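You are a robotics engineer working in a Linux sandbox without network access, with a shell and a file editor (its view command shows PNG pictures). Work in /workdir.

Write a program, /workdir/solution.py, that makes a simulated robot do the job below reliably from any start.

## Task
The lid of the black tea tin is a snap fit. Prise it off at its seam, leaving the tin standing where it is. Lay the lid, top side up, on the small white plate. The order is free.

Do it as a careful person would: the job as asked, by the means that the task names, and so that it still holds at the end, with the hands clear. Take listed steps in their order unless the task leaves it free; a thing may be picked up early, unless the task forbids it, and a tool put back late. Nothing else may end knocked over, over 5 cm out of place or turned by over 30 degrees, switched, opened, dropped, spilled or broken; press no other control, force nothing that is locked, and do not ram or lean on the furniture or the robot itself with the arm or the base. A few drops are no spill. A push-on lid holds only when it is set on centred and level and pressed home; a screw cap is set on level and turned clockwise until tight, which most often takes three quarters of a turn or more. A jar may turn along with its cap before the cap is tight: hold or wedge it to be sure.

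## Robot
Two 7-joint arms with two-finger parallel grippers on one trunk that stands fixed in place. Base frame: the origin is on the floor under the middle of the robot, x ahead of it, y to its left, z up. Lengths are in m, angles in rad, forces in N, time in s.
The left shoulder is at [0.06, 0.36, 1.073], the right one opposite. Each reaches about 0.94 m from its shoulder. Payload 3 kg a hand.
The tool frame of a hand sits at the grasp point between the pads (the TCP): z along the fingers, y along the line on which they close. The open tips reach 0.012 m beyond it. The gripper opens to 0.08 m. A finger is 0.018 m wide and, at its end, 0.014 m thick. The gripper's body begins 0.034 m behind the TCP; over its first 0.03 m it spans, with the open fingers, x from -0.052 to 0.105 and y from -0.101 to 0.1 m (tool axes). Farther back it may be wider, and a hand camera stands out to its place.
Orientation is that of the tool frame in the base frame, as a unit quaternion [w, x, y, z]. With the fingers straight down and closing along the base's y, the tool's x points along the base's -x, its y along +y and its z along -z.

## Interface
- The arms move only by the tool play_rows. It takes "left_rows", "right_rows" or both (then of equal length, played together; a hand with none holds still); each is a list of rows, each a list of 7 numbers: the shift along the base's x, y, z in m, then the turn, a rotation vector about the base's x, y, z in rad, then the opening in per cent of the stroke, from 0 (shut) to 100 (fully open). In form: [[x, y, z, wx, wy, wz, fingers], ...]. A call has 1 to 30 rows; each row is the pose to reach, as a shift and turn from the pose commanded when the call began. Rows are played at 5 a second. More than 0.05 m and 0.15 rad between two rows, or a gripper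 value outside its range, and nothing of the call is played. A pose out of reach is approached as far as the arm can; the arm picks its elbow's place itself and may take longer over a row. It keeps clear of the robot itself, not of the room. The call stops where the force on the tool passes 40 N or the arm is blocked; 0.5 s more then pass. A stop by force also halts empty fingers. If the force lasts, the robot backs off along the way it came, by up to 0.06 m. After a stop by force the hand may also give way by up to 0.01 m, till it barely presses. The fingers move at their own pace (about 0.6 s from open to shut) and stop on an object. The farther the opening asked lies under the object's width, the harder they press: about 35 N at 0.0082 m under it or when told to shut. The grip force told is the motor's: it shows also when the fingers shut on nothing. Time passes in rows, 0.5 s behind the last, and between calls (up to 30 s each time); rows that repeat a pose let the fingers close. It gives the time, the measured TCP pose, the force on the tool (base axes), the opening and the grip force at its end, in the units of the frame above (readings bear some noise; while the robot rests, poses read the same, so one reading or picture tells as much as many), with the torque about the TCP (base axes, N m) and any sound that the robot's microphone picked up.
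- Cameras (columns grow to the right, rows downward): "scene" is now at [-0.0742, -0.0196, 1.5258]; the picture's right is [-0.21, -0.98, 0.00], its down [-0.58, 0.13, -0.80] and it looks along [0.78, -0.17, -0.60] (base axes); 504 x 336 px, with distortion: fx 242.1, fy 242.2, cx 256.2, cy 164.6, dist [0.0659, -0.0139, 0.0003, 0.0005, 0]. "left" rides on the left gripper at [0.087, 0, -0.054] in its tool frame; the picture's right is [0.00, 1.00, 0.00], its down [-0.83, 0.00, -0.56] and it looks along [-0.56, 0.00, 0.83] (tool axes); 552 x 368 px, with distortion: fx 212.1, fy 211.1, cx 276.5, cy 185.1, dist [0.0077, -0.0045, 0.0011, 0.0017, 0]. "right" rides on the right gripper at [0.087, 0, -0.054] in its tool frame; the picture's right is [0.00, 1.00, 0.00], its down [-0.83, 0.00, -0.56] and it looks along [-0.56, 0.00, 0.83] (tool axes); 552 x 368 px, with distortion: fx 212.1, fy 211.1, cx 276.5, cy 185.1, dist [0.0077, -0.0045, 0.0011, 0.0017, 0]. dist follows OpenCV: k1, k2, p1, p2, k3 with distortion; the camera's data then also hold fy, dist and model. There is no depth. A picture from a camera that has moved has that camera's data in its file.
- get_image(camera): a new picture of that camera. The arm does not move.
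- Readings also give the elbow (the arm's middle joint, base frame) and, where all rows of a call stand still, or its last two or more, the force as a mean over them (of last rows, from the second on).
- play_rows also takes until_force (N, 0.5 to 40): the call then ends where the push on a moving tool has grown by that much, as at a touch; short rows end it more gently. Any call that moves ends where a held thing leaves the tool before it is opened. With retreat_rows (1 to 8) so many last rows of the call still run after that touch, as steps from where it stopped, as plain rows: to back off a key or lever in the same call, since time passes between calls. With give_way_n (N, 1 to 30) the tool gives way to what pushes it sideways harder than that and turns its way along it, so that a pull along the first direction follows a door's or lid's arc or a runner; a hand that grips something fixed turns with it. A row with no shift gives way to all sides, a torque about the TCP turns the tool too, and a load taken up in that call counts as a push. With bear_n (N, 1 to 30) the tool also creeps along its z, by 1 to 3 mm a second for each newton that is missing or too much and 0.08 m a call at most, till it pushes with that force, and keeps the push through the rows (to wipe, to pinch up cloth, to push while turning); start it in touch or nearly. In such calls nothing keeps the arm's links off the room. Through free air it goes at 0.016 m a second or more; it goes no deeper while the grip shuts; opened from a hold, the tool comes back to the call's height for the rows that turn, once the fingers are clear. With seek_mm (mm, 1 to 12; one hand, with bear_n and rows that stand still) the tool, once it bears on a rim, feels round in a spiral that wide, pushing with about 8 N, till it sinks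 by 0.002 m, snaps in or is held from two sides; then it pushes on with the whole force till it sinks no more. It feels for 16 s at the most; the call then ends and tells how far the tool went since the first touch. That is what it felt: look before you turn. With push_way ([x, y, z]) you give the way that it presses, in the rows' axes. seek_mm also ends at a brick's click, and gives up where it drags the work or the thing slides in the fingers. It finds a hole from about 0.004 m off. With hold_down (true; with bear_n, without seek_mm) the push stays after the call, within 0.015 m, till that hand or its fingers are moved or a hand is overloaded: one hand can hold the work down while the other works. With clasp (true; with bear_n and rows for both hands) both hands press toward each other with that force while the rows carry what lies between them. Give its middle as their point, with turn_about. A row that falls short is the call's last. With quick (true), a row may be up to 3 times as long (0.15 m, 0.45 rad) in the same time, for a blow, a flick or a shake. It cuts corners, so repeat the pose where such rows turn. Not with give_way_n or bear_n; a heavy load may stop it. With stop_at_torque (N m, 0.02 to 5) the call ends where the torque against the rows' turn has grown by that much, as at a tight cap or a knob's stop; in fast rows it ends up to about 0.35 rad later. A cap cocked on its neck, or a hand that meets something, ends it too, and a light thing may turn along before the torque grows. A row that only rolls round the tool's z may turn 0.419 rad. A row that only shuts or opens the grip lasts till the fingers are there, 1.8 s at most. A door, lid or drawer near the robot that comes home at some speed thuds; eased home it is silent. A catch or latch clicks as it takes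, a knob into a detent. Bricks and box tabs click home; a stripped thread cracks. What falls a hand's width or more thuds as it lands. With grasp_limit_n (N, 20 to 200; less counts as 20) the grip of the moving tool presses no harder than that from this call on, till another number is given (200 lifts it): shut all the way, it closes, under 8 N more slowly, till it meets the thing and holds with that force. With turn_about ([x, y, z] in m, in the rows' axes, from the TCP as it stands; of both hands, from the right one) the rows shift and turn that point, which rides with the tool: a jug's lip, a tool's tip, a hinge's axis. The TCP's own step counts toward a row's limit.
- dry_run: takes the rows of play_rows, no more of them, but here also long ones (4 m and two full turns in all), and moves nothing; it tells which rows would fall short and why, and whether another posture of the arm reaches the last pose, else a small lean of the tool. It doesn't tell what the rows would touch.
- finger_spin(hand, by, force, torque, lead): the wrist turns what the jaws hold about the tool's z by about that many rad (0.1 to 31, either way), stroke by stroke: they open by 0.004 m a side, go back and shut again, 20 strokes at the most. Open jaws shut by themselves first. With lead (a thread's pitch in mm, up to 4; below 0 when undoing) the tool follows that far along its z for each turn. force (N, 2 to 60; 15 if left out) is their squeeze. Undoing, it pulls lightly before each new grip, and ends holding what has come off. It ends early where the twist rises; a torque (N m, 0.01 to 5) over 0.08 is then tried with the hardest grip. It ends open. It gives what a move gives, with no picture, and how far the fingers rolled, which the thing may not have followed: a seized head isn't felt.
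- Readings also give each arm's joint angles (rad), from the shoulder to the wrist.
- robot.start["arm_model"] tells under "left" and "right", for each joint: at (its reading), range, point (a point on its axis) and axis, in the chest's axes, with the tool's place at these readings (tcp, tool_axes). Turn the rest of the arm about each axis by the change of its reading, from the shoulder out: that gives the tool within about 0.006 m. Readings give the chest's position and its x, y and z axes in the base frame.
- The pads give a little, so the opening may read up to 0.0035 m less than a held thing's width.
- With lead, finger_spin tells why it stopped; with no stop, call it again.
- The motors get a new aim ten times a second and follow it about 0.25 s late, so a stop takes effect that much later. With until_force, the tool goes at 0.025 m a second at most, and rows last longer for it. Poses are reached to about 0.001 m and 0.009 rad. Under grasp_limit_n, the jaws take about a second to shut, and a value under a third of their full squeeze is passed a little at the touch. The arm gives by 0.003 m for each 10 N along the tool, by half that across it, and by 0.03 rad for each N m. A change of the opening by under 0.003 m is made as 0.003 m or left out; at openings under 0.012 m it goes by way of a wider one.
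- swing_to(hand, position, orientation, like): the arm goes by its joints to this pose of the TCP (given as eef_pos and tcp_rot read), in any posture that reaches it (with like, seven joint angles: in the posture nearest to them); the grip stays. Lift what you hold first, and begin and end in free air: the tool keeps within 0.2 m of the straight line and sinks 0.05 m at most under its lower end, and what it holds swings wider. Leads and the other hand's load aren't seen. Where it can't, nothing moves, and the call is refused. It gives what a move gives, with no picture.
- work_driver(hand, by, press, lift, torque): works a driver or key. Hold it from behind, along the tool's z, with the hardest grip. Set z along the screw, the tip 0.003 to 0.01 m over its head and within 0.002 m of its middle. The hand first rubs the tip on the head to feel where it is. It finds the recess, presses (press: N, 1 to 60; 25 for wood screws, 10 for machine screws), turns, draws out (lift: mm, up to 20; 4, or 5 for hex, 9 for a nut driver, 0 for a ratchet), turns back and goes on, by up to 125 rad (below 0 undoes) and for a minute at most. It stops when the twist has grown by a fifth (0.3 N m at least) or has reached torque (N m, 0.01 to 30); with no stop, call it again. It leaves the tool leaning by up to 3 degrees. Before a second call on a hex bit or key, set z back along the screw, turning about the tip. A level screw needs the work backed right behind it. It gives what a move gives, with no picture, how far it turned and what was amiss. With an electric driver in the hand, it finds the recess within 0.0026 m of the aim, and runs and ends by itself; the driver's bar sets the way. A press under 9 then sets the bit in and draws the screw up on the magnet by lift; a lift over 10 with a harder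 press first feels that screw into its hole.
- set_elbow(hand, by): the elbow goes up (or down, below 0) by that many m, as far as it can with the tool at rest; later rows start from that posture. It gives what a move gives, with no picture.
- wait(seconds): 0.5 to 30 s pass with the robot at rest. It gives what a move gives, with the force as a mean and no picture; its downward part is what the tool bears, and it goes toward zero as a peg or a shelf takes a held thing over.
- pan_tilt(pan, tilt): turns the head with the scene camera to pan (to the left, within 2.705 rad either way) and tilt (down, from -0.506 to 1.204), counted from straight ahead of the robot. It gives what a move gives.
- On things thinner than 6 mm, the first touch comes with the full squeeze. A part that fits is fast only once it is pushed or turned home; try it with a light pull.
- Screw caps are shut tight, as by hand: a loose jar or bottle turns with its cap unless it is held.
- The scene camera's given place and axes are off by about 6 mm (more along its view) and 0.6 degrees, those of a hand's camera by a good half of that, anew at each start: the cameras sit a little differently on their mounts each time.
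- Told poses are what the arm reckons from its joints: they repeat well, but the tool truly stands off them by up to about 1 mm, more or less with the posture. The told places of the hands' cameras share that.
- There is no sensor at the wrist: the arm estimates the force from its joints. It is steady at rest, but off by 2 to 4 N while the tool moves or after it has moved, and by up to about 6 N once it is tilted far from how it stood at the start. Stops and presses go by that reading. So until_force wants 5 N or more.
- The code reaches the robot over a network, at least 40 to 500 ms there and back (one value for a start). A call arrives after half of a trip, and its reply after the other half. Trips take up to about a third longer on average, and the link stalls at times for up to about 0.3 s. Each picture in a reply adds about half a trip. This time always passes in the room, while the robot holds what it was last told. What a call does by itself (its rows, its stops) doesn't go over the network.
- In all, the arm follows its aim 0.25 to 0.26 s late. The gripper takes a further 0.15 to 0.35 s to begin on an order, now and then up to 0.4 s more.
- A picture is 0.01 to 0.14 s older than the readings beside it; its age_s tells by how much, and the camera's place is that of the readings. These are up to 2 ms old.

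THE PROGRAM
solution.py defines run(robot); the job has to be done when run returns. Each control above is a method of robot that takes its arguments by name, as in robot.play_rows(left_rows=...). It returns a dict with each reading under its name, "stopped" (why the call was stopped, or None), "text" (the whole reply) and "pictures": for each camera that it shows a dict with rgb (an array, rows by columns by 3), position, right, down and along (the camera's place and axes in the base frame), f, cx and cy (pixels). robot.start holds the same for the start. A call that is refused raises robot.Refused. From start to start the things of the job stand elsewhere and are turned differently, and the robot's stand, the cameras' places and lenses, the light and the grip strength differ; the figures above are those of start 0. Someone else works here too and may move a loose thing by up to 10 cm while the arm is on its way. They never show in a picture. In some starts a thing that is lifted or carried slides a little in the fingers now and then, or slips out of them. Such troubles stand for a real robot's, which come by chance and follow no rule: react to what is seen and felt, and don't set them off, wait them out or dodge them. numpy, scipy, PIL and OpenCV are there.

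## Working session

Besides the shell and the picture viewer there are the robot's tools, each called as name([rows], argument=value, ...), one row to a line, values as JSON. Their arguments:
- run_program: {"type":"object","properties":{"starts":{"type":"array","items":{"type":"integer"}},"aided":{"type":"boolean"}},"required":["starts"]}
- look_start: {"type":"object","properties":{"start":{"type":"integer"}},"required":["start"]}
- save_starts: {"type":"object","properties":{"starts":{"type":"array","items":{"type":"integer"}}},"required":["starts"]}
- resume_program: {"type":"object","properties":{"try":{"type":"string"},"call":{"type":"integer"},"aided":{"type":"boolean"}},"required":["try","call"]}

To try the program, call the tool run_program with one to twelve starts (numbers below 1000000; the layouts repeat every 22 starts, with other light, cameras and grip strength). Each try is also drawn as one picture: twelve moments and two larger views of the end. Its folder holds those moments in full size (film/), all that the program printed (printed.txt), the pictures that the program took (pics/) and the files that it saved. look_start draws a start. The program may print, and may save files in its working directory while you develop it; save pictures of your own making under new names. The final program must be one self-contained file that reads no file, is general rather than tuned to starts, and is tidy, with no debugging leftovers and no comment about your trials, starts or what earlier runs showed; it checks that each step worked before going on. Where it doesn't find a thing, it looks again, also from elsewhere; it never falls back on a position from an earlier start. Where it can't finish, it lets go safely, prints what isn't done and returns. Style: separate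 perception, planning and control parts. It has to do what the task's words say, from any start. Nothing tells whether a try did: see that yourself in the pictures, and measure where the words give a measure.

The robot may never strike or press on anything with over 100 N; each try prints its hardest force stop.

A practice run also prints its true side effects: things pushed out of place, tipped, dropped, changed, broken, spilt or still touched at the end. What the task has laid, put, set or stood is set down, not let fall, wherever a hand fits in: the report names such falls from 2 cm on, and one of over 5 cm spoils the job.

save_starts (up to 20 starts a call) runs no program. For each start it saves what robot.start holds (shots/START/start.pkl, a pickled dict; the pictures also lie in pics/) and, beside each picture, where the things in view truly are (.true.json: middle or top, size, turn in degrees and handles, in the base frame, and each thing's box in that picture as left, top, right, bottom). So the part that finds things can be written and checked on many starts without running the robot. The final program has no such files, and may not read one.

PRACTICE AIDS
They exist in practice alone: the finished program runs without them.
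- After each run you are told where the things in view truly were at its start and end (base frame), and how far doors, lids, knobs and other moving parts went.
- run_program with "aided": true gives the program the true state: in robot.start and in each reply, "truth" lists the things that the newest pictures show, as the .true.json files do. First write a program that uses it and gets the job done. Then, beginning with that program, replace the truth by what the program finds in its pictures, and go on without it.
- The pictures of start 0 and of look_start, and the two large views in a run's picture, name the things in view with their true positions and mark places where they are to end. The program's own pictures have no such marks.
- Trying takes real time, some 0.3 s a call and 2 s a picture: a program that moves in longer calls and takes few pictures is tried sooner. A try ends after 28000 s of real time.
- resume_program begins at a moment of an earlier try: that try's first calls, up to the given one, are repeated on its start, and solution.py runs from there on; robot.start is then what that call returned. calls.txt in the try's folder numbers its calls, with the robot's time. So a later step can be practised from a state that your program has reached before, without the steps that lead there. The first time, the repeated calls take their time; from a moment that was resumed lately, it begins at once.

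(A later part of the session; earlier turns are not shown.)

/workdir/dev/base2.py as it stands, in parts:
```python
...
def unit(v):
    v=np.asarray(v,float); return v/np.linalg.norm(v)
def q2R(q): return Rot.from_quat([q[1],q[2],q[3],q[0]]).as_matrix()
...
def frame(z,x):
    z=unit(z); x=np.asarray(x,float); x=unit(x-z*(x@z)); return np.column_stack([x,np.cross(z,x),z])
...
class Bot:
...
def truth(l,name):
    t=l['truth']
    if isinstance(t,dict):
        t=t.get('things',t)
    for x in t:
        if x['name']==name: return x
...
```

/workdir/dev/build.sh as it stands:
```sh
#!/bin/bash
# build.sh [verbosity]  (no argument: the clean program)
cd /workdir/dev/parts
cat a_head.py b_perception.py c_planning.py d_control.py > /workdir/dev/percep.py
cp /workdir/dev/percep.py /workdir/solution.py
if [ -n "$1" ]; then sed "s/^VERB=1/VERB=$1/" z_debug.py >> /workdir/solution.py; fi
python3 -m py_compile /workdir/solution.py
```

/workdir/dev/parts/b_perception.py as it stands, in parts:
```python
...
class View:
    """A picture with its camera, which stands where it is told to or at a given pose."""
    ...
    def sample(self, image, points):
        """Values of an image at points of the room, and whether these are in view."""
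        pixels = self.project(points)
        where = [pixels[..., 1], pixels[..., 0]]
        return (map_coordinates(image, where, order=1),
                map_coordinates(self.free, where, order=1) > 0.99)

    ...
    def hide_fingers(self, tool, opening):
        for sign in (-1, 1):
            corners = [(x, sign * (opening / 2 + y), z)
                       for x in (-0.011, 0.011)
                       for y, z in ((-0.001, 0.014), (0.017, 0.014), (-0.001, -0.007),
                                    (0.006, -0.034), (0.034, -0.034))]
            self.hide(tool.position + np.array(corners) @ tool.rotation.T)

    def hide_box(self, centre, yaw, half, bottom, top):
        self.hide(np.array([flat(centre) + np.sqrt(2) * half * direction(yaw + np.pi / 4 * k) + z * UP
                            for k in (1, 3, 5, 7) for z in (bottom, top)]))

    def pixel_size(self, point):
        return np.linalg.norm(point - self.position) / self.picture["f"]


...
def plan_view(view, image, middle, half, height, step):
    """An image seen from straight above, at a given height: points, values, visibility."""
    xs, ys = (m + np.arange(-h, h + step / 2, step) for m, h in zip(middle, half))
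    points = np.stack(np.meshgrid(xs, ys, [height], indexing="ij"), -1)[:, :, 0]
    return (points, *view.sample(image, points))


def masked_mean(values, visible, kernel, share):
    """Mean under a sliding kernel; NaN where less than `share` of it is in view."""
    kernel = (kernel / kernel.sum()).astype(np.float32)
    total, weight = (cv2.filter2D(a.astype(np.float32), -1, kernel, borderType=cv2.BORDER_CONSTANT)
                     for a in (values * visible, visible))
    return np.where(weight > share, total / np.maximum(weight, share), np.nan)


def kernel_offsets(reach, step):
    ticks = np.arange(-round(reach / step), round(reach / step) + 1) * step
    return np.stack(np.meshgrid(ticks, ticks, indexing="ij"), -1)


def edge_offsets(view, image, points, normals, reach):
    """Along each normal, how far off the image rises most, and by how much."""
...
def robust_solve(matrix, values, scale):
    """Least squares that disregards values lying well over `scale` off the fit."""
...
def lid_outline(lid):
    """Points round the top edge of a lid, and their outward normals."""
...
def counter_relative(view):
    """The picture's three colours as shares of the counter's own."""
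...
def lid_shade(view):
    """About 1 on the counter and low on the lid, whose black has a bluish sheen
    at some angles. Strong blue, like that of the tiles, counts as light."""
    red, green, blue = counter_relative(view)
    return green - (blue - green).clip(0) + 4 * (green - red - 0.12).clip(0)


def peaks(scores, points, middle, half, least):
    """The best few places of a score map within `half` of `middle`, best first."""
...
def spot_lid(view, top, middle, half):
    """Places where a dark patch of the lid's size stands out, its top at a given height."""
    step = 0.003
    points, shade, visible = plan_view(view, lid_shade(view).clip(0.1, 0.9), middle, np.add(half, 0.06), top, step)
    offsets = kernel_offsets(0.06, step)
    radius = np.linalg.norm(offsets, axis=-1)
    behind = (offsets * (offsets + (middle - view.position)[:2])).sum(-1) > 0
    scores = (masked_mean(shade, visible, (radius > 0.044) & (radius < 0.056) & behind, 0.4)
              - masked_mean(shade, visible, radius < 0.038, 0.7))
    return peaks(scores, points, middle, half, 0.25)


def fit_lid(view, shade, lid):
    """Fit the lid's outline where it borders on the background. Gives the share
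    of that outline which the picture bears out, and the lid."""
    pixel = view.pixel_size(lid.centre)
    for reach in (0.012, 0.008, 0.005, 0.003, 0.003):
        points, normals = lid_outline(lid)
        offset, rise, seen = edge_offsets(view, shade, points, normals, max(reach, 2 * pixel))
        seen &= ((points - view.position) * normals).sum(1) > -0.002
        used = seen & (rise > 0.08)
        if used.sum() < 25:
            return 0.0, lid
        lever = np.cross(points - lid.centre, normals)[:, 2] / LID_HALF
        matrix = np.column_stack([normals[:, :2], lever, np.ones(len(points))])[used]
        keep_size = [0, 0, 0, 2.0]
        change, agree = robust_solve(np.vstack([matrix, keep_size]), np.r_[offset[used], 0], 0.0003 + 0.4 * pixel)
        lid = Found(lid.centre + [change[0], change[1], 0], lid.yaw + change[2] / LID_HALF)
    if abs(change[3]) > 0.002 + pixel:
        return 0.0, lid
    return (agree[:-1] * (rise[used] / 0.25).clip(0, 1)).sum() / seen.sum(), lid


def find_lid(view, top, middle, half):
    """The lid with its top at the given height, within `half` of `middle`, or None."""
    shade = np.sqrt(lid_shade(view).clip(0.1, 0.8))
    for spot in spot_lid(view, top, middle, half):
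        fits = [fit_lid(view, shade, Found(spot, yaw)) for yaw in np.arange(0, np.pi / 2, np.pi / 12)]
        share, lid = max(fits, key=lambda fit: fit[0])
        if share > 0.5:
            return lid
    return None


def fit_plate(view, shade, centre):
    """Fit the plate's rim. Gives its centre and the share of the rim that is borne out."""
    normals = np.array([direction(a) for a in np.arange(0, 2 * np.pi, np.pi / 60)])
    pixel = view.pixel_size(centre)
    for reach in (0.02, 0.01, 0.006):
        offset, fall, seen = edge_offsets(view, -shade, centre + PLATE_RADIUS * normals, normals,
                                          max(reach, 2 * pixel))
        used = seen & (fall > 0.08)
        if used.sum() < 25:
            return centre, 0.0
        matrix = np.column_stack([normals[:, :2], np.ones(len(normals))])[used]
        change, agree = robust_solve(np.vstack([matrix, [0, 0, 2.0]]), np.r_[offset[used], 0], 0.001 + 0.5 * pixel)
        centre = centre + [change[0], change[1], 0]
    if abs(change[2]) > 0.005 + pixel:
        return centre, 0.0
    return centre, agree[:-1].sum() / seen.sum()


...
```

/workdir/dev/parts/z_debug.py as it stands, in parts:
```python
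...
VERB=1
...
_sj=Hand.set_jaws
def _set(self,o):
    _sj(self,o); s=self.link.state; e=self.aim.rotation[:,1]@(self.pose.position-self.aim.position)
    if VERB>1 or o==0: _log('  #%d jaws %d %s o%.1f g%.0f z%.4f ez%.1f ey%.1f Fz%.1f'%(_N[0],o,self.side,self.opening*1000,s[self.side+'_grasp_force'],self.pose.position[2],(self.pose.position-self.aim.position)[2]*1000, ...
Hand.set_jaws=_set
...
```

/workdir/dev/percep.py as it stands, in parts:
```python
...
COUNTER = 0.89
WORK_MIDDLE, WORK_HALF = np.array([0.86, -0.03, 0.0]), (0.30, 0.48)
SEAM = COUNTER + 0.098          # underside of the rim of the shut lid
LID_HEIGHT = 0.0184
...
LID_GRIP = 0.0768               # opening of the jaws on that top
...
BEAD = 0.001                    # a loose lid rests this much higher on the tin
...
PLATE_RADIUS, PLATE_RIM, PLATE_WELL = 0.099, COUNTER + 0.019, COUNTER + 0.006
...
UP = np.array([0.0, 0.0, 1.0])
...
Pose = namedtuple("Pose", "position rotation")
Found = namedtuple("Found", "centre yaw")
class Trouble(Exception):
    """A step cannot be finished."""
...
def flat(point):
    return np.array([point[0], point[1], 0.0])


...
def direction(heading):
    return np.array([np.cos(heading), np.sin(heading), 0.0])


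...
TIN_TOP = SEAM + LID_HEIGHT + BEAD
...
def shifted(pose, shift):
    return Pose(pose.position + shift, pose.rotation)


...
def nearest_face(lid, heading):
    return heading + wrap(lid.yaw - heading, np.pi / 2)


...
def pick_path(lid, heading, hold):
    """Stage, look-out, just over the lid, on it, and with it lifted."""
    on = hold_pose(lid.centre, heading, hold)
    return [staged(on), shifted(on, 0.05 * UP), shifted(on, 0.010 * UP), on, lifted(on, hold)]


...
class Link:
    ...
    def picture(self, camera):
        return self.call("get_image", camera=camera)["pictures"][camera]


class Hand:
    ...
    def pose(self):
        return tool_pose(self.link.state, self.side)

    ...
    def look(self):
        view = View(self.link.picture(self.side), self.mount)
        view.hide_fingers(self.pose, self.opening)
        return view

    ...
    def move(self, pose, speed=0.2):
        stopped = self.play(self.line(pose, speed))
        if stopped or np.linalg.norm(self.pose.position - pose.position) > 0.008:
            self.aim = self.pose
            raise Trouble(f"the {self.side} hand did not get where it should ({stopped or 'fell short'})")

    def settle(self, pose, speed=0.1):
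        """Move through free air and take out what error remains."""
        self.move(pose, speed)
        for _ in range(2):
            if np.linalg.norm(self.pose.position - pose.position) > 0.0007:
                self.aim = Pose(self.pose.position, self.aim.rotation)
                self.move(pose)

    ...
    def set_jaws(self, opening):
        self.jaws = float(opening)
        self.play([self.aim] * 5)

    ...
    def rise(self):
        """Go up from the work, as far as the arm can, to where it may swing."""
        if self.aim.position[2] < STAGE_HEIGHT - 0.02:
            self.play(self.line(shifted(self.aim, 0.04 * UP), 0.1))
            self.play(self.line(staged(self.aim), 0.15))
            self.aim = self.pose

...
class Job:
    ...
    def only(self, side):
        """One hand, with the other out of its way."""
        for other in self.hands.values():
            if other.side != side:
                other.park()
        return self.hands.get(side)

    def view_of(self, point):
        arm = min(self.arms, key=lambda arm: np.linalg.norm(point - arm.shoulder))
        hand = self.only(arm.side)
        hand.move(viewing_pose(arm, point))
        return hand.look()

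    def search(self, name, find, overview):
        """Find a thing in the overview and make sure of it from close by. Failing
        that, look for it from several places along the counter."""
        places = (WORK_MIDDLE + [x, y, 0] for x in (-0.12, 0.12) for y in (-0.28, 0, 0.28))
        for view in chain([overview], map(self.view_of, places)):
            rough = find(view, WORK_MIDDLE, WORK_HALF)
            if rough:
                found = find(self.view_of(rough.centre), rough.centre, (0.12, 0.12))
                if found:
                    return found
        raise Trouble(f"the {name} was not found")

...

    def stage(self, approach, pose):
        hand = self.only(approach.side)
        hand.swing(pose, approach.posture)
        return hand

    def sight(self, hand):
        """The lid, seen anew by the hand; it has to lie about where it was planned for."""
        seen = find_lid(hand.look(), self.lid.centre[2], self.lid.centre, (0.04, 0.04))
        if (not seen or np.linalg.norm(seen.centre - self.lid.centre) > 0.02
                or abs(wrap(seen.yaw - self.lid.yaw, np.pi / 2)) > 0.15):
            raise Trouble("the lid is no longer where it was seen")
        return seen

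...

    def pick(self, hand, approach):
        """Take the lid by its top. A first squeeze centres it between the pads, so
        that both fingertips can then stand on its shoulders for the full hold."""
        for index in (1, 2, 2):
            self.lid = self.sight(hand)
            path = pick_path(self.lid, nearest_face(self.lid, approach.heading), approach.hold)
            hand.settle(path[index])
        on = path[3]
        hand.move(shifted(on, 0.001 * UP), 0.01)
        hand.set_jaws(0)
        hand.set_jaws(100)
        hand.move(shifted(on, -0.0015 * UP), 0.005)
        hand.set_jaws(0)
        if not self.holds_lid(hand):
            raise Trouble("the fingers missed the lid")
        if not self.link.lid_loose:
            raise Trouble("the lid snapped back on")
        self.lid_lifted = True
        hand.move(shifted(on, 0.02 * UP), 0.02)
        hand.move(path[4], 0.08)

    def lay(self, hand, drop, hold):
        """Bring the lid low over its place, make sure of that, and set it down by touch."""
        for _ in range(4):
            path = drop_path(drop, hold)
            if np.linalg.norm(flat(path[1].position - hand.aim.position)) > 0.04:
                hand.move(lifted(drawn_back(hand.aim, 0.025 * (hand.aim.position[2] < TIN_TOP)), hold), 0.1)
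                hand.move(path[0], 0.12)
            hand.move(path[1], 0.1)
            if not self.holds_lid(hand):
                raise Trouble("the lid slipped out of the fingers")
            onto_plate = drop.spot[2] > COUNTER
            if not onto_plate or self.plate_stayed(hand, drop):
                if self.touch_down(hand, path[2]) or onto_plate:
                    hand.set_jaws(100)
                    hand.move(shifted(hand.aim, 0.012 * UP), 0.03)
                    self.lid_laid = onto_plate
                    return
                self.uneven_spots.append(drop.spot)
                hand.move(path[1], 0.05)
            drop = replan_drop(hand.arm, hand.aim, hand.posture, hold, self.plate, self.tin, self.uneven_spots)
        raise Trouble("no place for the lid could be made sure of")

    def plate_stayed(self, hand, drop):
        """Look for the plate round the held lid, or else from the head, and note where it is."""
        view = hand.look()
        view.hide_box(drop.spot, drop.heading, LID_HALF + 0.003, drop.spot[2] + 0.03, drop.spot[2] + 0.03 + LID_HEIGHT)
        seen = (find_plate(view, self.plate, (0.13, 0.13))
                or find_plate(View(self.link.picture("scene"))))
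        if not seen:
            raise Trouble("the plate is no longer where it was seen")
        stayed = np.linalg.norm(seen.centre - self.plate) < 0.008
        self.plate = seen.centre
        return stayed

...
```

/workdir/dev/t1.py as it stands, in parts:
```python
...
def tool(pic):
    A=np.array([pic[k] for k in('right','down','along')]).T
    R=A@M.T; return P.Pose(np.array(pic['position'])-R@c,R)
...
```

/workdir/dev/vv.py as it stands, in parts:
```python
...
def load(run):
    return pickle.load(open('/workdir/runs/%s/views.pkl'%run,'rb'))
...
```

```bash
cd /workdir; python3 - <<'EOF'
s=open('dev/parts/b_perception.py').read()
s=s.replace('''    """About 1 on the counter and low on the lid, whose black has a bluish sheen
    at some angles. Strong blue, like that of the tiles, counts as light."""
    red, green, blue = counter_relative(view)
    return green - (blue - green).clip(0) + 4 * (green - red - 0.12).clip(0)
''','''    """High on the counter and low on the lid, whose black has a bluish sheen at
    some angles. Strong blue, like that of the tiles, counts as light."""
    red, green, blue = counter_relative(view)
    return (green - (blue - green).clip(0) + 4 * (green - red - 0.12).clip(0)).clip(0.1, 0.82)
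''')
s=s.replace("lid_shade(view).clip(0.1, 0.9), middle","lid_shade(view), middle")
s=s.replace("shade = np.sqrt(lid_shade(view).clip(0.1, 0.8))","shade = lid_shade(view)")
s=s.replace("(rise[used] / 0.25)","(rise[used] / 0.27)").replace("half, 0.25)","half, 0.22)")
a=s.index('def fit_plate')
s=s[:a]+'''def whiteness(view):
    """High on the plate: the blue that the yellowish counter lacks, without the tiles' blue."""
    red, _, blue = counter_relative(view)
    return np.log(np.minimum(blue, 1.6 * red).clip(0.5, 3.5))


def spot_plate(view, middle, half):
    """Places where a white disc of the plate's size stands out."""
    step = 0.005
    points, white, visible = plan_view(view, whiteness(view), middle, np.add(half, 0.13), PLATE_RIM, step)
    beyond = np.linalg.norm(kernel_offsets(0.125, step), axis=-1) - PLATE_RADIUS
    scores = (masked_mean(white, visible, (beyond > -0.03) & (beyond < -0.003), 0.3)
              - masked_mean(white, visible, (beyond > 0.003) & (beyond < 0.025), 0.25))
    return peaks(scores, points, middle, half, 0.15)


def fit_plate(view, white, centre):
    """Fit the plate's rim. Gives the share of it which the picture bears out, and the plate."""
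    normals = np.array([direction(a) for a in np.arange(0, 2 * np.pi, np.pi / 60)])
    pixel = view.pixel_size(centre)
    for reach in (0.02, 0.01, 0.006):
        offset, fall, seen = edge_offsets(view, -white, centre + PLATE_RADIUS * normals, normals,
                                          max(reach, 2 * pixel))
        used = seen & (fall > 0.08)
        if used.sum() < 25:
            return 0.0, None
        matrix = np.column_stack([normals[:, :2], np.ones(len(normals))])[used]
        keep_size = [0, 0, 2.0]
        change, agree = robust_solve(np.vstack([matrix, keep_size]), np.r_[offset[used], 0], 0.001 + 0.5 * pixel)
        centre = centre + [change[0], change[1], 0]
    if abs(change[2]) > 0.005 + pixel:
        return 0.0, None
    return agree[:-1].sum() / seen.sum(), Found(centre, 0.0)


def find_plate(view, middle, half):
    """The plate, within `half` of `middle`, or None."""
    white = whiteness(view)
    for spot in spot_plate(view, middle, half):
        share, plate = fit_plate(view, white, spot)
        if share > 0.6:
            return plate
    return None
'''
open('dev/parts/b_perception.py','w').write(s)

s=open('dev/parts/d_control.py').read()
s=s.replace('''        view = View(self.link.picture(self.side), self.mount)
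        view.hide_fingers(self.pose, self.opening)
''','''        picture, tool = self.link.picture(self.side), self.pose
        view = View(picture, Pose(tool.position + tool.rotation @ self.mount.position,
                                  tool.rotation @ self.mount.rotation))
        view.hide_fingers(tool, self.opening)
''')
s=s.replace('''    def settle(self, pose, speed=0.1):
        """Move through free air and take out what error remains."""
        self.move(pose, speed)
        for _ in range(2):
            if np.linalg.norm(self.pose.position - pose.position) > 0.0007:
''','''    def settle(self, pose, speed=0.1, tolerance=0.0008):
        """Move through free air and take out what error remains."""
        self.move(pose, speed)
        for _ in range(4):
            if np.linalg.norm(self.pose.position - pose.position) > tolerance:
''')
a=s.index('    def search(self'); b=s.index('    def stage(self')
s=s[:a]+'''    def search(self, name, spot, find, overview):
        """Spot a thing in the overview and make sure of it from close by. Failing
        that, look for it from several places along the counter."""
        places = (WORK_MIDDLE + [x, y, 0] for x in (-0.12, 0.12) for y in (-0.28, 0, 0.28))
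        for view in chain([overview], map(self.view_of, places)):
            for rough in spot(view):
                found = find(self.view_of(rough), rough)
                if found:
                    return found
        raise Trouble(f"the {name} was not found")

    def spot_lid(self, view):
        if not self.lid_lifted:
            return spot_lid(view, TIN_TOP, WORK_MIDDLE, WORK_HALF)
        view.hide_box(self.tin, 0, 0.05, COUNTER, TIN_TOP)
        return spot_lid(view, COUNTER + LID_HEIGHT, WORK_MIDDLE, WORK_HALF) + [self.tin + TIN_TOP * UP]

    def find_lid(self, view, rough):
        """The lid near a place: on the tin, on the counter or on the plate."""
        if rough[2] > SEAM:
            return find_lid(view, TIN_TOP - BEAD * (not self.link.lid_loose), rough, NEAR)
        view.hide_box(self.tin, 0, 0.05, COUNTER, TIN_TOP)
        lid = find_lid(view, COUNTER + LID_HEIGHT, rough, NEAR)
        if lid and np.linalg.norm(flat(lid.centre - self.plate)) < PLATE_RADIUS:
            return find_lid(view, PLATE_WELL + LID_HEIGHT, lid.centre, NEAR) or lid
        return lid

    def survey(self):
        self.only(None)
        overview = self.link.picture("scene")
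        self.plate = self.search("plate", lambda view: spot_plate(view, WORK_MIDDLE, WORK_HALF),
                                 lambda view, rough: find_plate(view, rough, NEAR), View(overview)).centre
        self.lid = self.search("lid", self.spot_lid, self.find_lid, View(overview))
        if self.lid.centre[2] > SEAM:
            self.tin = flat(self.lid.centre)

'''+s[b:]
s=s.replace("find_lid(hand.look(), self.lid.centre[2], self.lid.centre, (0.04, 0.04))","find_lid(hand.look(), self.lid.centre[2], self.lid.centre, NEAR)")
a=s.index('    def pick(self'); b=s.index('    def lay(self')
s=s[:a]+'''    def straddle(self, hand, approach):
        """Get the fingertips down on either side of the lid's top. A short squeeze
        tells whether they are, and centres the lid between them. Gives the pick's path."""
        for index, aside in ((1, None), (2, None), (2, 0), (2, 0.001), (2, -0.001)):
            self.lid = self.sight(hand)
            path = pick_path(self.lid, nearest_face(self.lid, approach.heading), approach.hold)
            if aside is None:
                hand.settle(path[index])
                continue
            path = [shifted(pose, aside * pose.rotation[:, 1]) for pose in path]
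            hand.settle(shifted(path[3], 0.0055 * UP), 0.02, 0.0003)
            hand.move(shifted(path[3], 0.001 * UP), 0.01)
            hand.set_jaws(92)
            between_pads = abs(hand.opening - LID_GRIP) < 0.0015
            hand.set_jaws(100)
            if between_pads:
                return path
            hand.move(path[2], 0.02)
        raise Trouble("the fingers did not get round the lid")

    def pick(self, hand, approach):
        """Take the lid by its top, with both fingertips standing on its shoulders."""
        path = self.straddle(hand, approach)
        hand.move(shifted(path[3], -0.0015 * UP), 0.005)
        hand.set_jaws(92)
        if abs(hand.opening - LID_GRIP) > 0.0025:
            raise Trouble("the fingers missed the lid")
        hand.set_jaws(0)
        if not self.link.lid_loose:
            raise Trouble("the lid snapped back on")
        self.lid_lifted = True
        hand.move(shifted(path[3], 0.02 * UP), 0.02)
        hand.move(path[4], 0.08)

'''+s[b:]
s=s.replace('''        seen = (find_plate(view, self.plate, (0.13, 0.13))
                or find_plate(View(self.link.picture("scene"))))''','''        seen = (find_plate(view, self.plate, (0.13, 0.13))
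                or find_plate(View(self.link.picture("scene")), WORK_MIDDLE, WORK_HALF))''')
open('dev/parts/d_control.py','w').write(s)
s=open('dev/parts/a_head.py').read()
s=s.replace("SEAM = COUNTER","NEAR = (0.07, 0.07)             # how far round a rough place a thing is sought\nSEAM = COUNTER")
s=s.replace("np.array([0.86, -0.03, 0.0]), (0.30, 0.48)","np.array([0.84, -0.04, 0.0]), (0.28, 0.45)")
open('dev/parts/a_head.py','w').write(s)
s=open('dev/parts/z_debug.py').read()
s=s.replace("if VERB>1 or o==0:","if VERB>1 or o in (0,92):")
s=s.replace("    _sj(self,o); s=","    e0=self.aim.rotation[:,1]@(self.pose.position-self.aim.position); _sj(self,o); s=").replace("ey%.1f Fz","ey%.1f>%.1f Fz").replace("e*1000,s[","e0*1000,e*1000,s[")
open('dev/parts/z_debug.py','w').write(s)
EOF
dev/build.sh 2; cat > dev/t7.py <<'EOF'
import sys,pickle,numpy as np,cv2
sys.path.insert(0,'/workdir/dev')
import percep as P, vv
from multiprocessing import Pool
D=pickle.load(open('dev/ds.pkl','rb'))
def one(d):
    run,i,rec=d; name,pic,pos,axes,free,a,t,r=rec[:8]; v=vv.view(rec)
    c=np.array([*t['centre'][:2],t['foot_top_z'][1]]); scene=pos[2]>1.4
    if name=='lid':
        if t['tilt']>3 or abs(a[0]-c[2])>.01: return None
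        vis=v.sample(v.free,P.lid_outline(P.Found(c,0))[0])[1].mean()
        sp=P.spot_lid(v,a[0],P.WORK_MIDDLE,P.WORK_HALF); f=None if scene else P.find_lid(v,a[0],c+[.01,.01,0],P.NEAR)
    else:
        vis=v.sample(v.free,c+.09*np.array([P.direction(x) for x in range(20)]))[1].mean()
        sp=P.spot_plate(v,P.WORK_MIDDLE,P.WORK_HALF); f=None if scene else P.find_plate(v,c+[.01,.01,0],P.NEAR)
    rank=[k for k,s in enumerate(sp) if np.linalg.norm((s-c)[:2])<.06]
    return run,i,name,scene,round(float(vis),2),rank[0] if rank else -1,len(sp),None if f is None else round(float(np.linalg.norm((f.centre-c)[:2])*1000),1)
if __name__=='__main__':
    with Pool(2) as p: R=[r for r in p.map(one,D) if r]
    for n in('lid','side plate'):
        G=[r for r in R if r[2]==n]; print(n,len(G),'mean spots',np.mean([r[6] for r in G]))
        print(' rank!=0',[r[:2]+r[3:7] for r in G if r[5]!=0])
        print(' not found',[r[:2]+(r[4],) for r in G if not r[3] and r[7] is None]); print(' err',np.percentile([r[7] for r in G if r[7] is not None],[50,90,99,100]))
EOF
python3 dev/t7.py
```

```text
lid 356 mean spots 1.651685393258427
 rank!=0 [('028_start16', 2, np.False_, 0.58, 1, 2), ('028_start4', 2, np.False_, 0.0, -1, 0), ('030_start0', 10, np.False_, 0.0, -1, 0), ('030_start0', 31, np.False_, 0.0, -1, 0), ('030_start0', 65, np.False_, 0.0, -1, 2), ('031_start11', 45, np.False_, 0.0, -1, 0), ('031_start7', 55, np.False_, 0.82, 1, 2), ('031_start7', 63, np.False_, 0.0, -1, 0), ('031_start7', 67, np.False_, 0.0, -1, 0), ('031_start7', 75, np.False_, 0.0, -1, 0), ('031_start7', 128, np.False_, 0.0, -1, 0)]
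 not found [('028_start16', 2, 0.58), ('028_start4', 2, 0.0), ('030_start0', 10, 0.0), ('030_start0', 31, 0.0), ('030_start0', 65, 0.0), ('031_start11', 45, 0.0), ('031_start7', 62, 0.55), ('031_start7', 63, 0.0), ('031_start7', 66, 0.53), ('031_start7', 67, 0.0), ('031_start7', 75, 0.0), ('031_start7', 128, 0.0)]
 err [ 2.3    4.91   7.824 14.9  ]
side plate 48 mean spots 3.0
 rank!=0 [('028_start16', 5, np.False_, 0.0, -1, 3)]
 not found [('028_start16', 5, 0.0)]
 err [ 2.3   4.5   8.98 10.1 ]
```

run_program(starts=[0,5,6,7,8,9,11,12,15,17,20,21], aided=true)

```text
start 0: the simulator could not run this start; take another

start 5: the simulator could not run this start; take another

start 6: the simulator could not run this start; take another

start 7: the simulator could not run this start; take another

start 8: the simulator could not run this start; take another

start 9: the simulator could not run this start; take another

start 11: the simulator could not run this start; take another

start 12: the simulator could not run this start; take another

start 15: the simulator could not run this start; take another

start 17: the simulator could not run this start; take another

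start 20: the simulator could not run this start; take another

start 21: the simulator could not run this start; take another
```

```bash
cd /workdir; ls runs | tail -5; df -h /workdir /tmp | cat; du -sh runs dev; free -m; ps aux --sort=-%mem | head -5 | cut -c1-160; python3 -c "import solution; print('ok')"
```

```text
032_start5
032_start6
032_start7
032_start8
032_start9
Filesystem      Size  Used Avail Use% Mounted on
/dev/vda        252G  2.9G   79G   4% /
/dev/vda        252G  2.9G   79G   4% /
1.2G	runs
289M	dev
               total        used        free      shared  buff/cache   available
Mem:            3984         345        3414          13         451        3639
Swap:              0           0           0
USER       PID %CPU %MEM    VSZ   RSS TTY      STAT START   TIME COMMAND
root         1  0.2  0.3  66252 14096 ?        S<Ll 06:02   0:35 /process_api --firecracker-init --addr 0.0.0.0:2024 --max-ws-buffer-size 32768 --block-local-co
agent      445  0.0  0.1   5892  4940 ?        Ss   06:02   0:00 bash /dev/fd/3
agent     4075  0.0  0.1   7112  4156 ?        R    09:33   0:00 ps aux --sort=-%mem
ok
```

```bash
cd /workdir; ls -la runs/032_start5 runs/032_start0; for f in runs/032_start5/*.txt; do echo $f; tail -3 $f | cut -c1-200; done
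```

```text
runs/032_start0:
total 64
drwxr-xr-x  4 agent agent  4096 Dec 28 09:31 .
drwxr-xr-x 63 agent agent  4096 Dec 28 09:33 ..
drwxr-xr-x  2 agent agent  4096 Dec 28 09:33 .link
drwxr-xr-x  2 agent agent  4096 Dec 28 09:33 pics
-rw-r--r--  1 agent agent     0 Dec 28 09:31 printed.txt
-rw-r--r--  1 agent agent 47476 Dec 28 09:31 solution.py

runs/032_start5:
total 64
drwxr-xr-x  4 agent agent  4096 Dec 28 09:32 .
drwxr-xr-x 63 agent agent  4096 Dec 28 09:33 ..
drwxr-xr-x  2 agent agent  4096 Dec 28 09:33 .link
drwxr-xr-x  2 agent agent  4096 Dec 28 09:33 pics
-rw-r--r--  1 agent agent     0 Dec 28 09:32 printed.txt
-rw-r--r--  1 agent agent 47476 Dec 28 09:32 solution.py
runs/032_start5/printed.txt
```

run_program(starts=[27], aided=true)

```text
start 27: the program ran to its end; ended at 394 s after 223 calls; force stops 0; side effects: tea tin/cap was dropped, not set down; picture: runs/033_start27/film.png
truly, at the start (base frame, m): tea tin middle [0.727, -0.117, 0.946], turned 135.0 degrees; lid middle [0.727, -0.117, 0.997], turned 135.0 degrees; side plate middle [0.789, 0.239, 0.9], turned -178.0 degrees; table spoon middle [0.706, -0.352, 0.895], turned -90.0 degrees; gas range oven dial middle [0.555, 0.447, 0.803], turned to 0.0 degrees (shut 0.0, open 260.0)
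truly, at the end (base frame, m): tea tin middle [0.727, -0.118, 0.946], turned 136.0 degrees; lid middle [0.755, 0.175, 0.915], turned 164.0 degrees; side plate middle [0.789, 0.239, 0.9], turned -178.0 degrees
truly, parts that move: gas range oven dial turns from 0 (shut) to 260 (open) degrees: 0 at the start, 0 to 0 on the way, 0 at the end; pot cabinet drawer slides from 0 (shut) to 390 (open) mm: 0 at the start, 0 to 0 on the way, 0 at the end
Not done: the lid is not laid on the plate; the lid is no longer where it was seen.
troubles 13
```

```bash
cd /workdir; head -62 runs/033_start27/log.txt | tail -48 | cut -c1-190; ls runs/033_start27/film
```

```text
  #40 v8 find lid camz 1.15: err 1.2 -0.5 yaw -0.0
  #42 v9 find lid camz 1.11: err 1.5 -0.8 yaw -0.2
  #49 jaws 92 left o77.0 g20 z1.0196 ez-0.3 ey-0.2>-0.1 Fz0.3 lid(727 -118 989-1007 y137 t0)
  #50 jaws 100 left o79.9 g0 z1.0196 ez-0.3 ey-0.1>-0.1 Fz0.2 lid(727 -118 989-1007 y137 t0)
  #52 jaws 92 left o77.0 g19 z1.0185 ez1.1 ey-0.1>0.0 Fz2.9 lid(727 -118 989-1007 y137 t0)
  #53 jaws 0 left o77.0 g29 z1.0185 ez1.1 ey0.0>-0.2 Fz3.0 lid(727 -118 989-1007 y137 t0)
  #57 t94 play_rows ['heard: thud', 'stopped in row 15 (left hand): the held thing left the tool; the commanded pose is now the measured one'] lid(754 174 895-936 y165 t14)
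  #57 !! Trouble ('the left hand did not get where it should (stopped in row 15 (left hand): the held thing left the tool; the commanded pose is now the measured one)'
  #58 jaws 100 left o79.9 g0 z1.0458 ez0.1 ey0.0>0.1 Fz0.3 lid(754 174 895-936 y165 t14)
  #64 v10 find side plate camz 1.27: err -0.3 0.5
  #66 v11 find lid camz 1.27: err 6.0 -1.5 yaw 9.0
  #66 v12 find lid camz 1.27: err 2.4 -1.5 yaw 8.4
#66 stage left heading -7 pitch 80 0.006 t109
  #68 v13 find lid camz 1.27: err 0.6 0.1 yaw 0.2
  #70 v14 find lid camz 1.04: err -3.9 0.3 yaw 0.3
  #72 v15 find lid camz 1.00: none
  #72 !! Trouble ('the lid is no longer where it was seen',)
  #78 v16 find side plate camz 1.27: err -0.0 0.6
  #80 v17 find lid camz 1.27: err 7.2 -2.0 yaw 10.2
  #80 v18 find lid camz 1.27: err 3.0 -0.9 yaw 4.1
#80 stage left heading -11 pitch 80 0.006 t134
  #82 v19 find lid camz 1.27: err 1.1 0.4 yaw 0.2
  #84 v20 find lid camz 1.04: err -3.6 0.0 yaw 0.4
  #86 v21 find lid camz 1.00: err -19.5 -8.3 yaw -18.7
  #86 !! Trouble ('the lid is no longer where it was seen',)
  #92 v22 find side plate camz 1.27: err -0.8 -0.2
  #94 v23 find lid camz 1.28: err 6.1 -1.2 yaw 4.5
  #94 v24 find lid camz 1.28: err 2.7 -2.3 yaw 9.2
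#94 stage left heading -6 pitch 80 0.006 t159
  #96 v25 find lid camz 1.27: err 0.8 0.0 yaw 0.6
  #96 !! Trouble ('the lid is no longer where it was seen',)
  #100 v26 find side plate camz 1.27: err -0.1 0.0
  #102 v27 find lid camz 1.27: err 7.4 -0.9 yaw 5.2
  #102 v28 find lid camz 1.27: err 3.4 -1.1 yaw 5.0
#102 stage left heading -10 pitch 80 0.006 t174
  #104 v29 find lid camz 1.27: err 1.3 -0.1 yaw -0.2
  #106 v30 find lid camz 1.04: err -4.7 0.6 yaw 0.4
  #108 v31 find lid camz 1.00: err -19.0 -8.1 yaw -17.9
  #108 !! Trouble ('the lid is no longer where it was seen',)
  #114 v32 find side plate camz 1.28: err -0.6 0.3
  #116 v33 find lid camz 1.28: err 7.4 -0.7 yaw 6.3
  #116 v34 find lid camz 1.28: err 3.6 -0.9 yaw 5.7
#116 stage left heading -10 pitch 80 0.006 t199
  #118 v35 find lid camz 1.27: err 1.1 1.0 yaw 1.3
  #120 v36 find lid camz 1.04: err -3.3 0.4 yaw 1.0
  #122 v37 find lid camz 1.00: err -15.6 -4.7 yaw -19.5
  #122 !! Trouble ('the lid is no longer where it was seen',)
  #128 v38 find side plate camz 1.27: err -1.0 -0.8
00_0s.png
01_19s.png
02_48s.png
03_74s.png
04_97s.png
05_122s.png
06_165s.png
07_195s.png
08_234s.png
09_284s.png
10_364s.png
11_394s.png
```

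View /workdir/runs/033_start27/film.png

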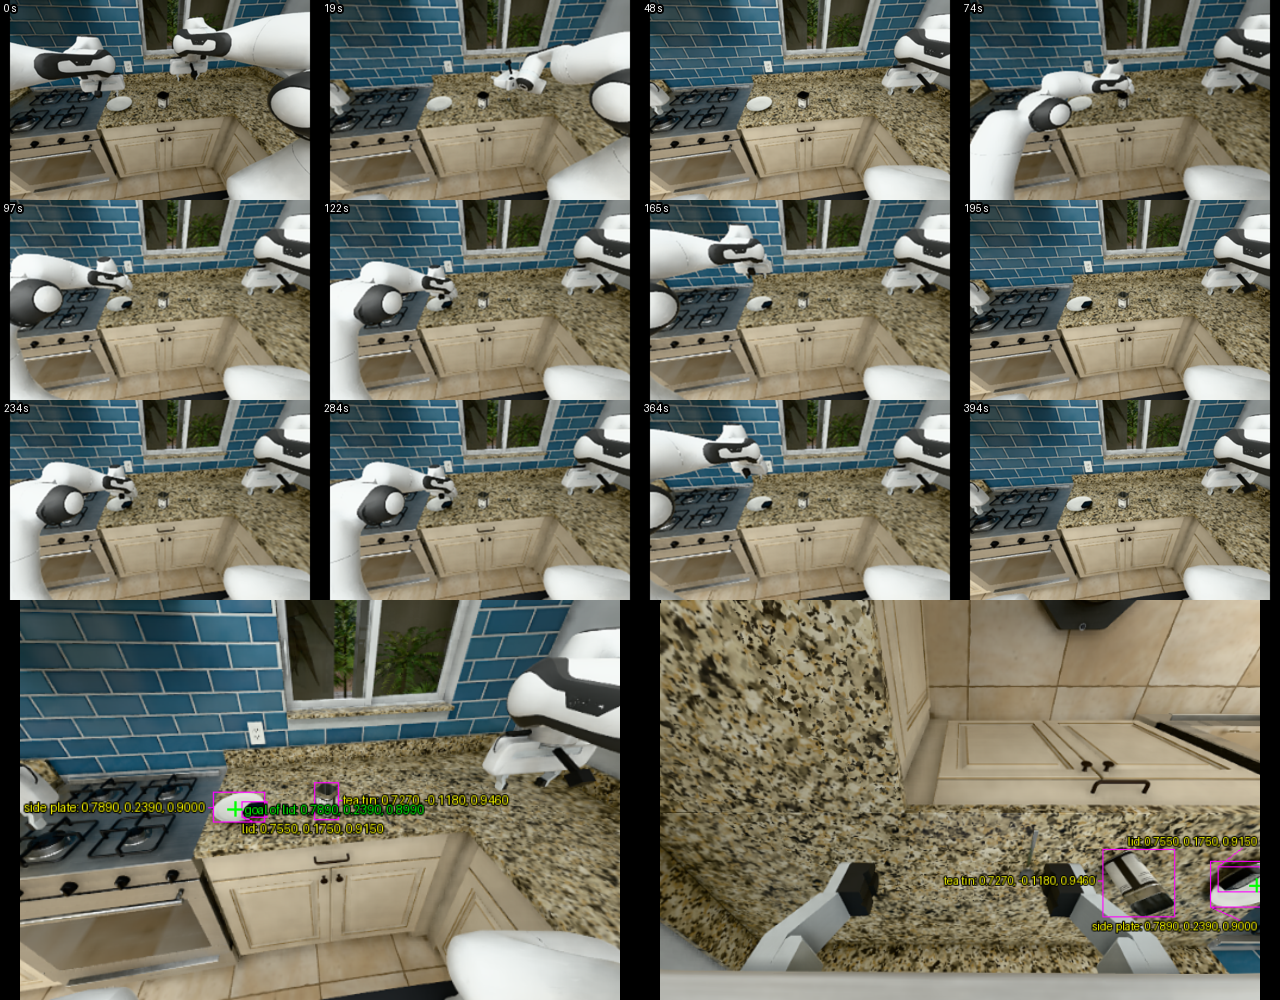

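```bash
cd /workdir; sed -n 52,59p runs/033_start27/calls.txt | cut -c1-200; cat dev/base2.py | head -70; grep "stage" runs/033_start27/log.txt | head -3
```

```text
52 84.9 s play_rows
53 86.5 s play_rows
54 88.6 s play_rows
55 89.6 s play_rows
56 90.6 s play_rows
57 94.3 s play_rows
58 96.7 s play_rows
59 98.1 s play_rows
import numpy as np, cv2, time, pickle
from scipy.spatial.transform import Rotation as Rot
np.set_printoptions(precision=4, suppress=True, linewidth=160)
def unit(v):
    v=np.asarray(v,float); return v/np.linalg.norm(v)
def q2R(q): return Rot.from_quat([q[1],q[2],q[3],q[0]]).as_matrix()
def R2q(R):
    q=Rot.from_matrix(R).as_quat(); return [float(q[3]),float(q[0]),float(q[1]),float(q[2])]
def frame(z,x):
    z=unit(z); x=np.asarray(x,float); x=unit(x-z*(x@z)); return np.column_stack([x,np.cross(z,x),z])
def rv(v): return Rot.from_rotvec(v).as_matrix()
class Bot:
    def __init__(s,robot):
        s.r=robot; s.last=robot.start; s.p={}; s.R={}; s.g={}
        for h in('left','right'):
            s.sync(h); s.g[h]=min(100,s.last[h+'_opening']/0.08*100)
    def sync(s,h):
        s.p[h]=np.array(s.last[h+'_eef_pos']); s.R[h]=q2R(s.last[h+'_tcp_rot'])
    def show(s,h,tag=''):
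        l=s.last
        print(tag,h,'t',l['clock'],'p',l[h+'_eef_pos'],'cmd',s.p[h],'F',l[h+'_wrist_force'],'T',l[h+'_torque'],'o',l[h+'_opening'],'gf',l[h+'_grasp_force'],'stop',l['stopped'],[x for x in l['text'].split('\n') if 'ound' in x or 'hear' in x])
    def move(s,h,p=None,R=None,g=None,step=0.04,astep=0.13,hold=0,**kw):
        p=s.p[h] if p is None else np.asarray(p,float); R=s.R[h] if R is None else R
        if g is not None: s.g[h]=g
        while True:
            d=p-s.p[h]; w=Rot.from_matrix(R@s.R[h].T).as_rotvec()
            n=max(1,int(np.ceil(max(np.linalg.norm(d)/step,np.linalg.norm(w)/astep)-1e-6)))
            m=min(n,30-hold)
            rows=[[*map(float,d*k/n),*map(float,w*k/n),float(s.g[h])] for k in range(1,m+1)]
            if m==n: rows+=[rows[-1]]*hold
            s.last=s.r.play_rows(**{h+'_rows':rows},**kw)
            if s.last['stopped']:
                s.sync(h); return False
            s.p[h]=s.p[h]+d*m/n; s.R[h]=rv(w*m/n)@s.R[h]
            if m==n: return True
    def swing(s,h,p,R,**kw):
        s.last=s.r.swing_to(hand=h,position=[float(v) for v in p],orientation=R2q(R),**kw); s.sync(h)
    def pic(s,c):
        l=s.r.get_image(camera=c); s.lastpic=l; return l['pictures'][c]
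def truth(l,name):
    t=l['truth']
    if isinstance(t,dict):
        t=t.get('things',t)
    for x in t:
        if x['name']==name: return x
up=np.array([0,0,1.])
def tt(b,names=('tea tin','lid')):
    for nme in names:
        t=truth(b.last,nme)
        if t: print('     ',nme,t['centre'],'yaw',t['yaw'],'tilt',t['tilt'],t['foot_top_z'],end='')
    print()
def short(b,h,tag=''):
    l=b.last
    extra=[x for x in l['text'].split('\n') if not x.startswith(('left','right','chest','head','clock'))]
    print(tag,'t',l['clock'],'p',l[h+'_eef_pos'],'cmd',b.p[h],'F',l[h+'_wrist_force'],'T',l[h+'_torque'],'o',l[h+'_opening'],'gf',l[h+'_grasp_force'],[e[:70] for e in extra])
def st(b,h,tag='',u=None):
    l=b.last
    ex=[x[:30] for x in l['text'].split('\n') if not x.startswith(('left','right','chest','head','clock'))]
    F=np.array(l[h+'_wrist_force']);T=np.array(l[h+'_torque']); e=(np.array(l[h+'_eef_pos'])-b.p[h])*1000
    w=Rot.from_matrix(q2R(l[h+'_tcp_rot'])@b.R[h].T).as_rotvec()
    if u is not None:
        B=np.array([u,np.cross(up,u),up]); F=B@F;T=B@T;e=B@e;w=B@w
    s=''
    for nme in('tea tin','lid'):
        t=truth(l,nme)
        if t: s+=' | %d %d %d y%d t%d'%(*[round(v*1000) for v in t['centre']],t['yaw'],t['tilt'])
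    print('%s z%.4f e(%.1f %.1f %.1f) w%.3f F(%.1f %.1f %.1f) T(%.2f %.2f %.2f) o%.1f g%.0f'%(tag,l[h+'_eef_pos'][2],*e,w[1],*F,*T,l[h+'_opening']*1000,l[h+'_grasp_force'])+s,*ex)

from scipy.spatial.transform import Rotation
UP=up
#8 stage right heading 45 pitch 0  t15
#35 stage left heading -44 pitch 70 0.006 t58
#66 stage left heading -7 pitch 80 0.006 t109
```

```bash
cd /workdir; cat > dev/e22.py <<'EOF'
def rel(b,h,tag):
    l=b.last; t=truth(l,'lid'); p=np.array(l[h+'_eef_pos']); R=q2R(l[h+'_tcp_rot'])
    y=R[:,1]; a=unit(np.cross(up,y)); d=(np.array(t['centre'])-p)*1000 if t else np.zeros(3)
    ex=[x[:70] for x in l['text'].split('\n') if not x.startswith(('left','right','chest','head p','clock'))]
    print(tag,'t%.1f'%l['clock'],np.round(p,3),'rel %.1f %.1f %.1f'%(d@a,d@y,d[2]),t and (t['tilt'],t['foot_top_z']),'o%.1f g%.0f'%(l[h+'_opening']*1000,l[h+'_grasp_force']),*ex)
def run(robot):
    b=Bot(robot); h='left'; b.g[h]=0
    rel(b,h,'0')
    b.move(h,b.p[h]+.02*up,step=.004,hold=1); rel(b,h,'up')
    b.move(h,b.p[h]+.008*up,step=.016,hold=1); rel(b,h,'up')
    for k in range(3):
        b.move(h,hold=24); rel(b,h,'wait')
    for k in range(9):
        ok=b.move(h,b.p[h]+[.005,.04,0],step=.024,hold=1); rel(b,h,'go')
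        if not ok: return
EOF
cat dev/base2.py dev/e22.py > solution.py
```

```text
(no output)
```

resume_program(try="033_start27", call=53, aided=true)

```text
start 27: the program ran to its end; ended at 115 s after 12 calls; force stops 0; side effects: tea tin/cap was dropped, not set down; picture: runs/034_start27/film.png
truly, at the start (base frame, m): tea tin middle [0.727, -0.117, 0.946], turned 135.0 degrees; lid middle [0.727, -0.117, 0.997], turned 135.0 degrees; side plate middle [0.789, 0.239, 0.9], turned -178.0 degrees; table spoon middle [0.706, -0.352, 0.895], turned -90.0 degrees; gas range oven dial middle [0.555, 0.447, 0.803], turned to 0.0 degrees (shut 0.0, open 260.0)
truly, at the end (base frame, m): tea tin middle [0.727, -0.118, 0.946], turned 136.0 degrees; lid middle [0.765, 0.175, 0.915], turned 137.0 degrees; side plate middle [0.789, 0.239, 0.9], turned -178.0 degrees; pot cabinet drawer middle [0.762, -0.118, 0.762], slid to 0.0 (shut 0.0, open 0.39); gas range oven dial middle [0.555, 0.447, 0.803], turned to 0.0 degrees (shut 0.0, open 260.0)
truly, parts that move: gas range oven dial turns from 0 (shut) to 260 (open) degrees: 0 at the start, 0 to 0 on the way, 0 at the end; pot cabinet drawer slides from 0 (shut) to 390 (open) mm: 0 at the start, 0 to 0 on the way, 0 at the end
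0 t86.5 [ 0.727 -0.118  1.018] rel 0.2 0.5 -20.5 (0, [0.989, 1.007]) o77.0 g28
up t88.4 [ 0.727 -0.118  1.037] rel 0.8 -0.1 -20.3 (0, [1.008, 1.026]) o77.0 g29
up t89.4 [ 0.727 -0.117  1.046] rel 1.1 0.1 -19.8 (0, [1.017, 1.035]) o77.0 g28
wait t95.0 [ 0.727 -0.117  1.046] rel 1.0 0.1 -19.7 (0, [1.017, 1.035]) o77.0 g29
wait t100.6 [ 0.727 -0.117  1.046] rel 1.1 0.1 -19.7 (0, [1.016, 1.035]) o77.0 g29
wait t106.2 [ 0.727 -0.117  1.046] rel 1.1 0.1 -19.7 (0, [1.016, 1.035]) o77.0 g29
go t107.5 [ 0.732 -0.077  1.045] rel 0.8 -0.5 -20.4 (0, [1.016, 1.034]) o77.0 g28
go t108.7 [ 0.738 -0.038  1.046] rel 0.6 -0.2 -20.0 (0, [1.017, 1.035]) o77.0 g28
go t109.9 [0.742 0.003 1.045] rel 1.1 0.3 -20.2 (0, [1.016, 1.034]) o77.0 g29
go t111.1 [0.747 0.043 1.045] rel 0.7 -0.6 -20.4 (0, [1.016, 1.035]) o77.0 g28
go t112.3 [0.752 0.083 1.045] rel 1.1 0.2 -19.6 (0, [1.016, 1.034]) o77.0 g28
go t113.6 [0.757 0.122 1.046] rel 0.4 0.3 -19.8 (0, [1.016, 1.035]) o77.0 g28
go t114.8 [0.762 0.163 1.046] rel -6.3 -11.1 -130.7 (12, [0.895, 0.935]) o61.6 g0 stopped in row 3 (left hand): the held thing left the tool; the comman
```

```bash
cd /workdir; tail -2 runs/034_start27/calls.txt; cat > dev/e23.py <<'EOF'
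def run(robot):
    b=Bot(robot); h='left'; b.g[h]=0
    C=np.array([.789,.239,0]); L=np.array([.765,.175,0])
    R=frame([np.cos(1.4),0,-np.sin(1.4)],[1,0,0])
    b.move(h,[.789,.239,1.04],R,hold=1)
    for r in (0,.04,.05,.06,.07,.08,.09,.1,.11):
        p=C+[r,0,0]
        b.move(h,p+.935*up,hold=1)
        b.move(h,p+.895*up,step=.0015,until_force=5)
        print(r,'tip z %.4f'%(b.last[h+'_eef_pos'][2]-.0135),b.last[h+'_wrist_force'],truth(b.last,'side plate')['tilt'])
        b.move(h,p+.935*up,step=.01)
    u=unit(L-C); r0=np.linalg.norm(L-C)
    b.move(h,b.p[h]+.05*up); b.move(h,C+(r0+.075)*u+.98*up)
    for r,z in ((r0+.075,.914),(.12,.914),(.1,.913),(.085,.912),(.07,.908),(.06,.905)):
        b.move(h,C+r*u+(z+.0135)*up,step=.005,hold=1); t=truth(b.last,'lid'); pl=truth(b.last,'side plate')
        print('r %.3f'%r,b.last[h+'_wrist_force'],t['centre'],'r_lid %.3f'%np.linalg.norm((t['centre']-C)[:2]),t['yaw'],t['tilt'],t['foot_top_z'],pl['centre'])
    b.move(h,b.p[h]+.1*up)
EOF
cat dev/base2.py dev/e23.py > solution.py
```

```text
64 113.6 s play_rows
65 114.8 s play_rows
```

resume_program(try="034_start27", call=65, aided=true)

```text
start 27: the program ran to its end; ended at 184 s after 37 calls; force stops 0; side effects: toast plate was pushed out of place; picture: runs/035_start27/film.png
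truly, at the start (base frame, m): tea tin middle [0.727, -0.117, 0.946], turned 135.0 degrees; lid middle [0.727, -0.117, 0.997], turned 135.0 degrees; side plate middle [0.789, 0.239, 0.9], turned -178.0 degrees; table spoon middle [0.706, -0.352, 0.895], turned -90.0 degrees; gas range oven dial middle [0.555, 0.447, 0.803], turned to 0.0 degrees (shut 0.0, open 260.0)
truly, at the end (base frame, m): tea tin middle [0.727, -0.118, 0.946], turned 136.0 degrees; lid middle [0.81, 0.284, 0.905], turned 176.0 degrees; side plate middle [0.815, 0.285, 0.9], turned 178.0 degrees; pot cabinet drawer middle [0.762, -0.118, 0.762], slid to 0.0 (shut 0.0, open 0.39); gas range oven dial middle [0.555, 0.447, 0.803], turned to 0.0 degrees (shut 0.0, open 260.0)
truly, parts that move: gas range oven dial turns from 0 (shut) to 260 (open) degrees: 0 at the start, 0 to 0 on the way, 0 at the end; pot cabinet drawer slides from 0 (shut) to 390 (open) mm: 0 at the start, 0 to 0 on the way, 0 at the end
0 tip z 0.9143 [0.9, 0.5, 2.5] 0
0.04 tip z 0.9141 [0.8, 2.0, 2.2] 0
0.05 tip z 0.8960 [0.3, 1.5, 1.6] 0
0.06 tip z 0.8961 [1.7, -0.1, 0.6] 0
0.07 tip z 0.9000 [0.0, 1.2, 1.3] 0
0.08 tip z 0.9043 [0.7, -0.2, 1.6] 0
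0.09 tip z 0.9051 [-0.9, 0.2, 3.8] 3
0.1 tip z 0.9078 [0.6, 0.6, 4.3] 1
0.11 tip z 0.9078 [0.2, 0.8, 2.9] 1
r 0.143 [-1.3, 2.8, 8.9] [0.789, 0.238, 0.905] r_lid 0.001 -179.0 0 [0.896, 0.914] [0.793, 0.238, 0.9]
r 0.120 [-4.2, -4.3, 8.6] [0.789, 0.238, 0.905] r_lid 0.001 -179.0 0 [0.896, 0.914] [0.793, 0.238, 0.9]
r 0.100 [-5.3, -7.3, 9.8] [0.79, 0.242, 0.905] r_lid 0.003 -179.0 0 [0.896, 0.914] [0.794, 0.242, 0.9]
r 0.085 [-6.3, -9.0, 10.7] [0.796, 0.254, 0.905] r_lid 0.017 180.0 0 [0.896, 0.914] [0.801, 0.255, 0.9]
r 0.070 [-7.9, -13.6, 16.2] [0.8, 0.263, 0.905] r_lid 0.026 179.0 0 [0.896, 0.914] [0.805, 0.264, 0.9]
r 0.060 [-9.3, -18.5, 20.7] [0.804, 0.269, 0.905] r_lid 0.034 179.0 0 [0.896, 0.914] [0.809, 0.271, 0.9]
```

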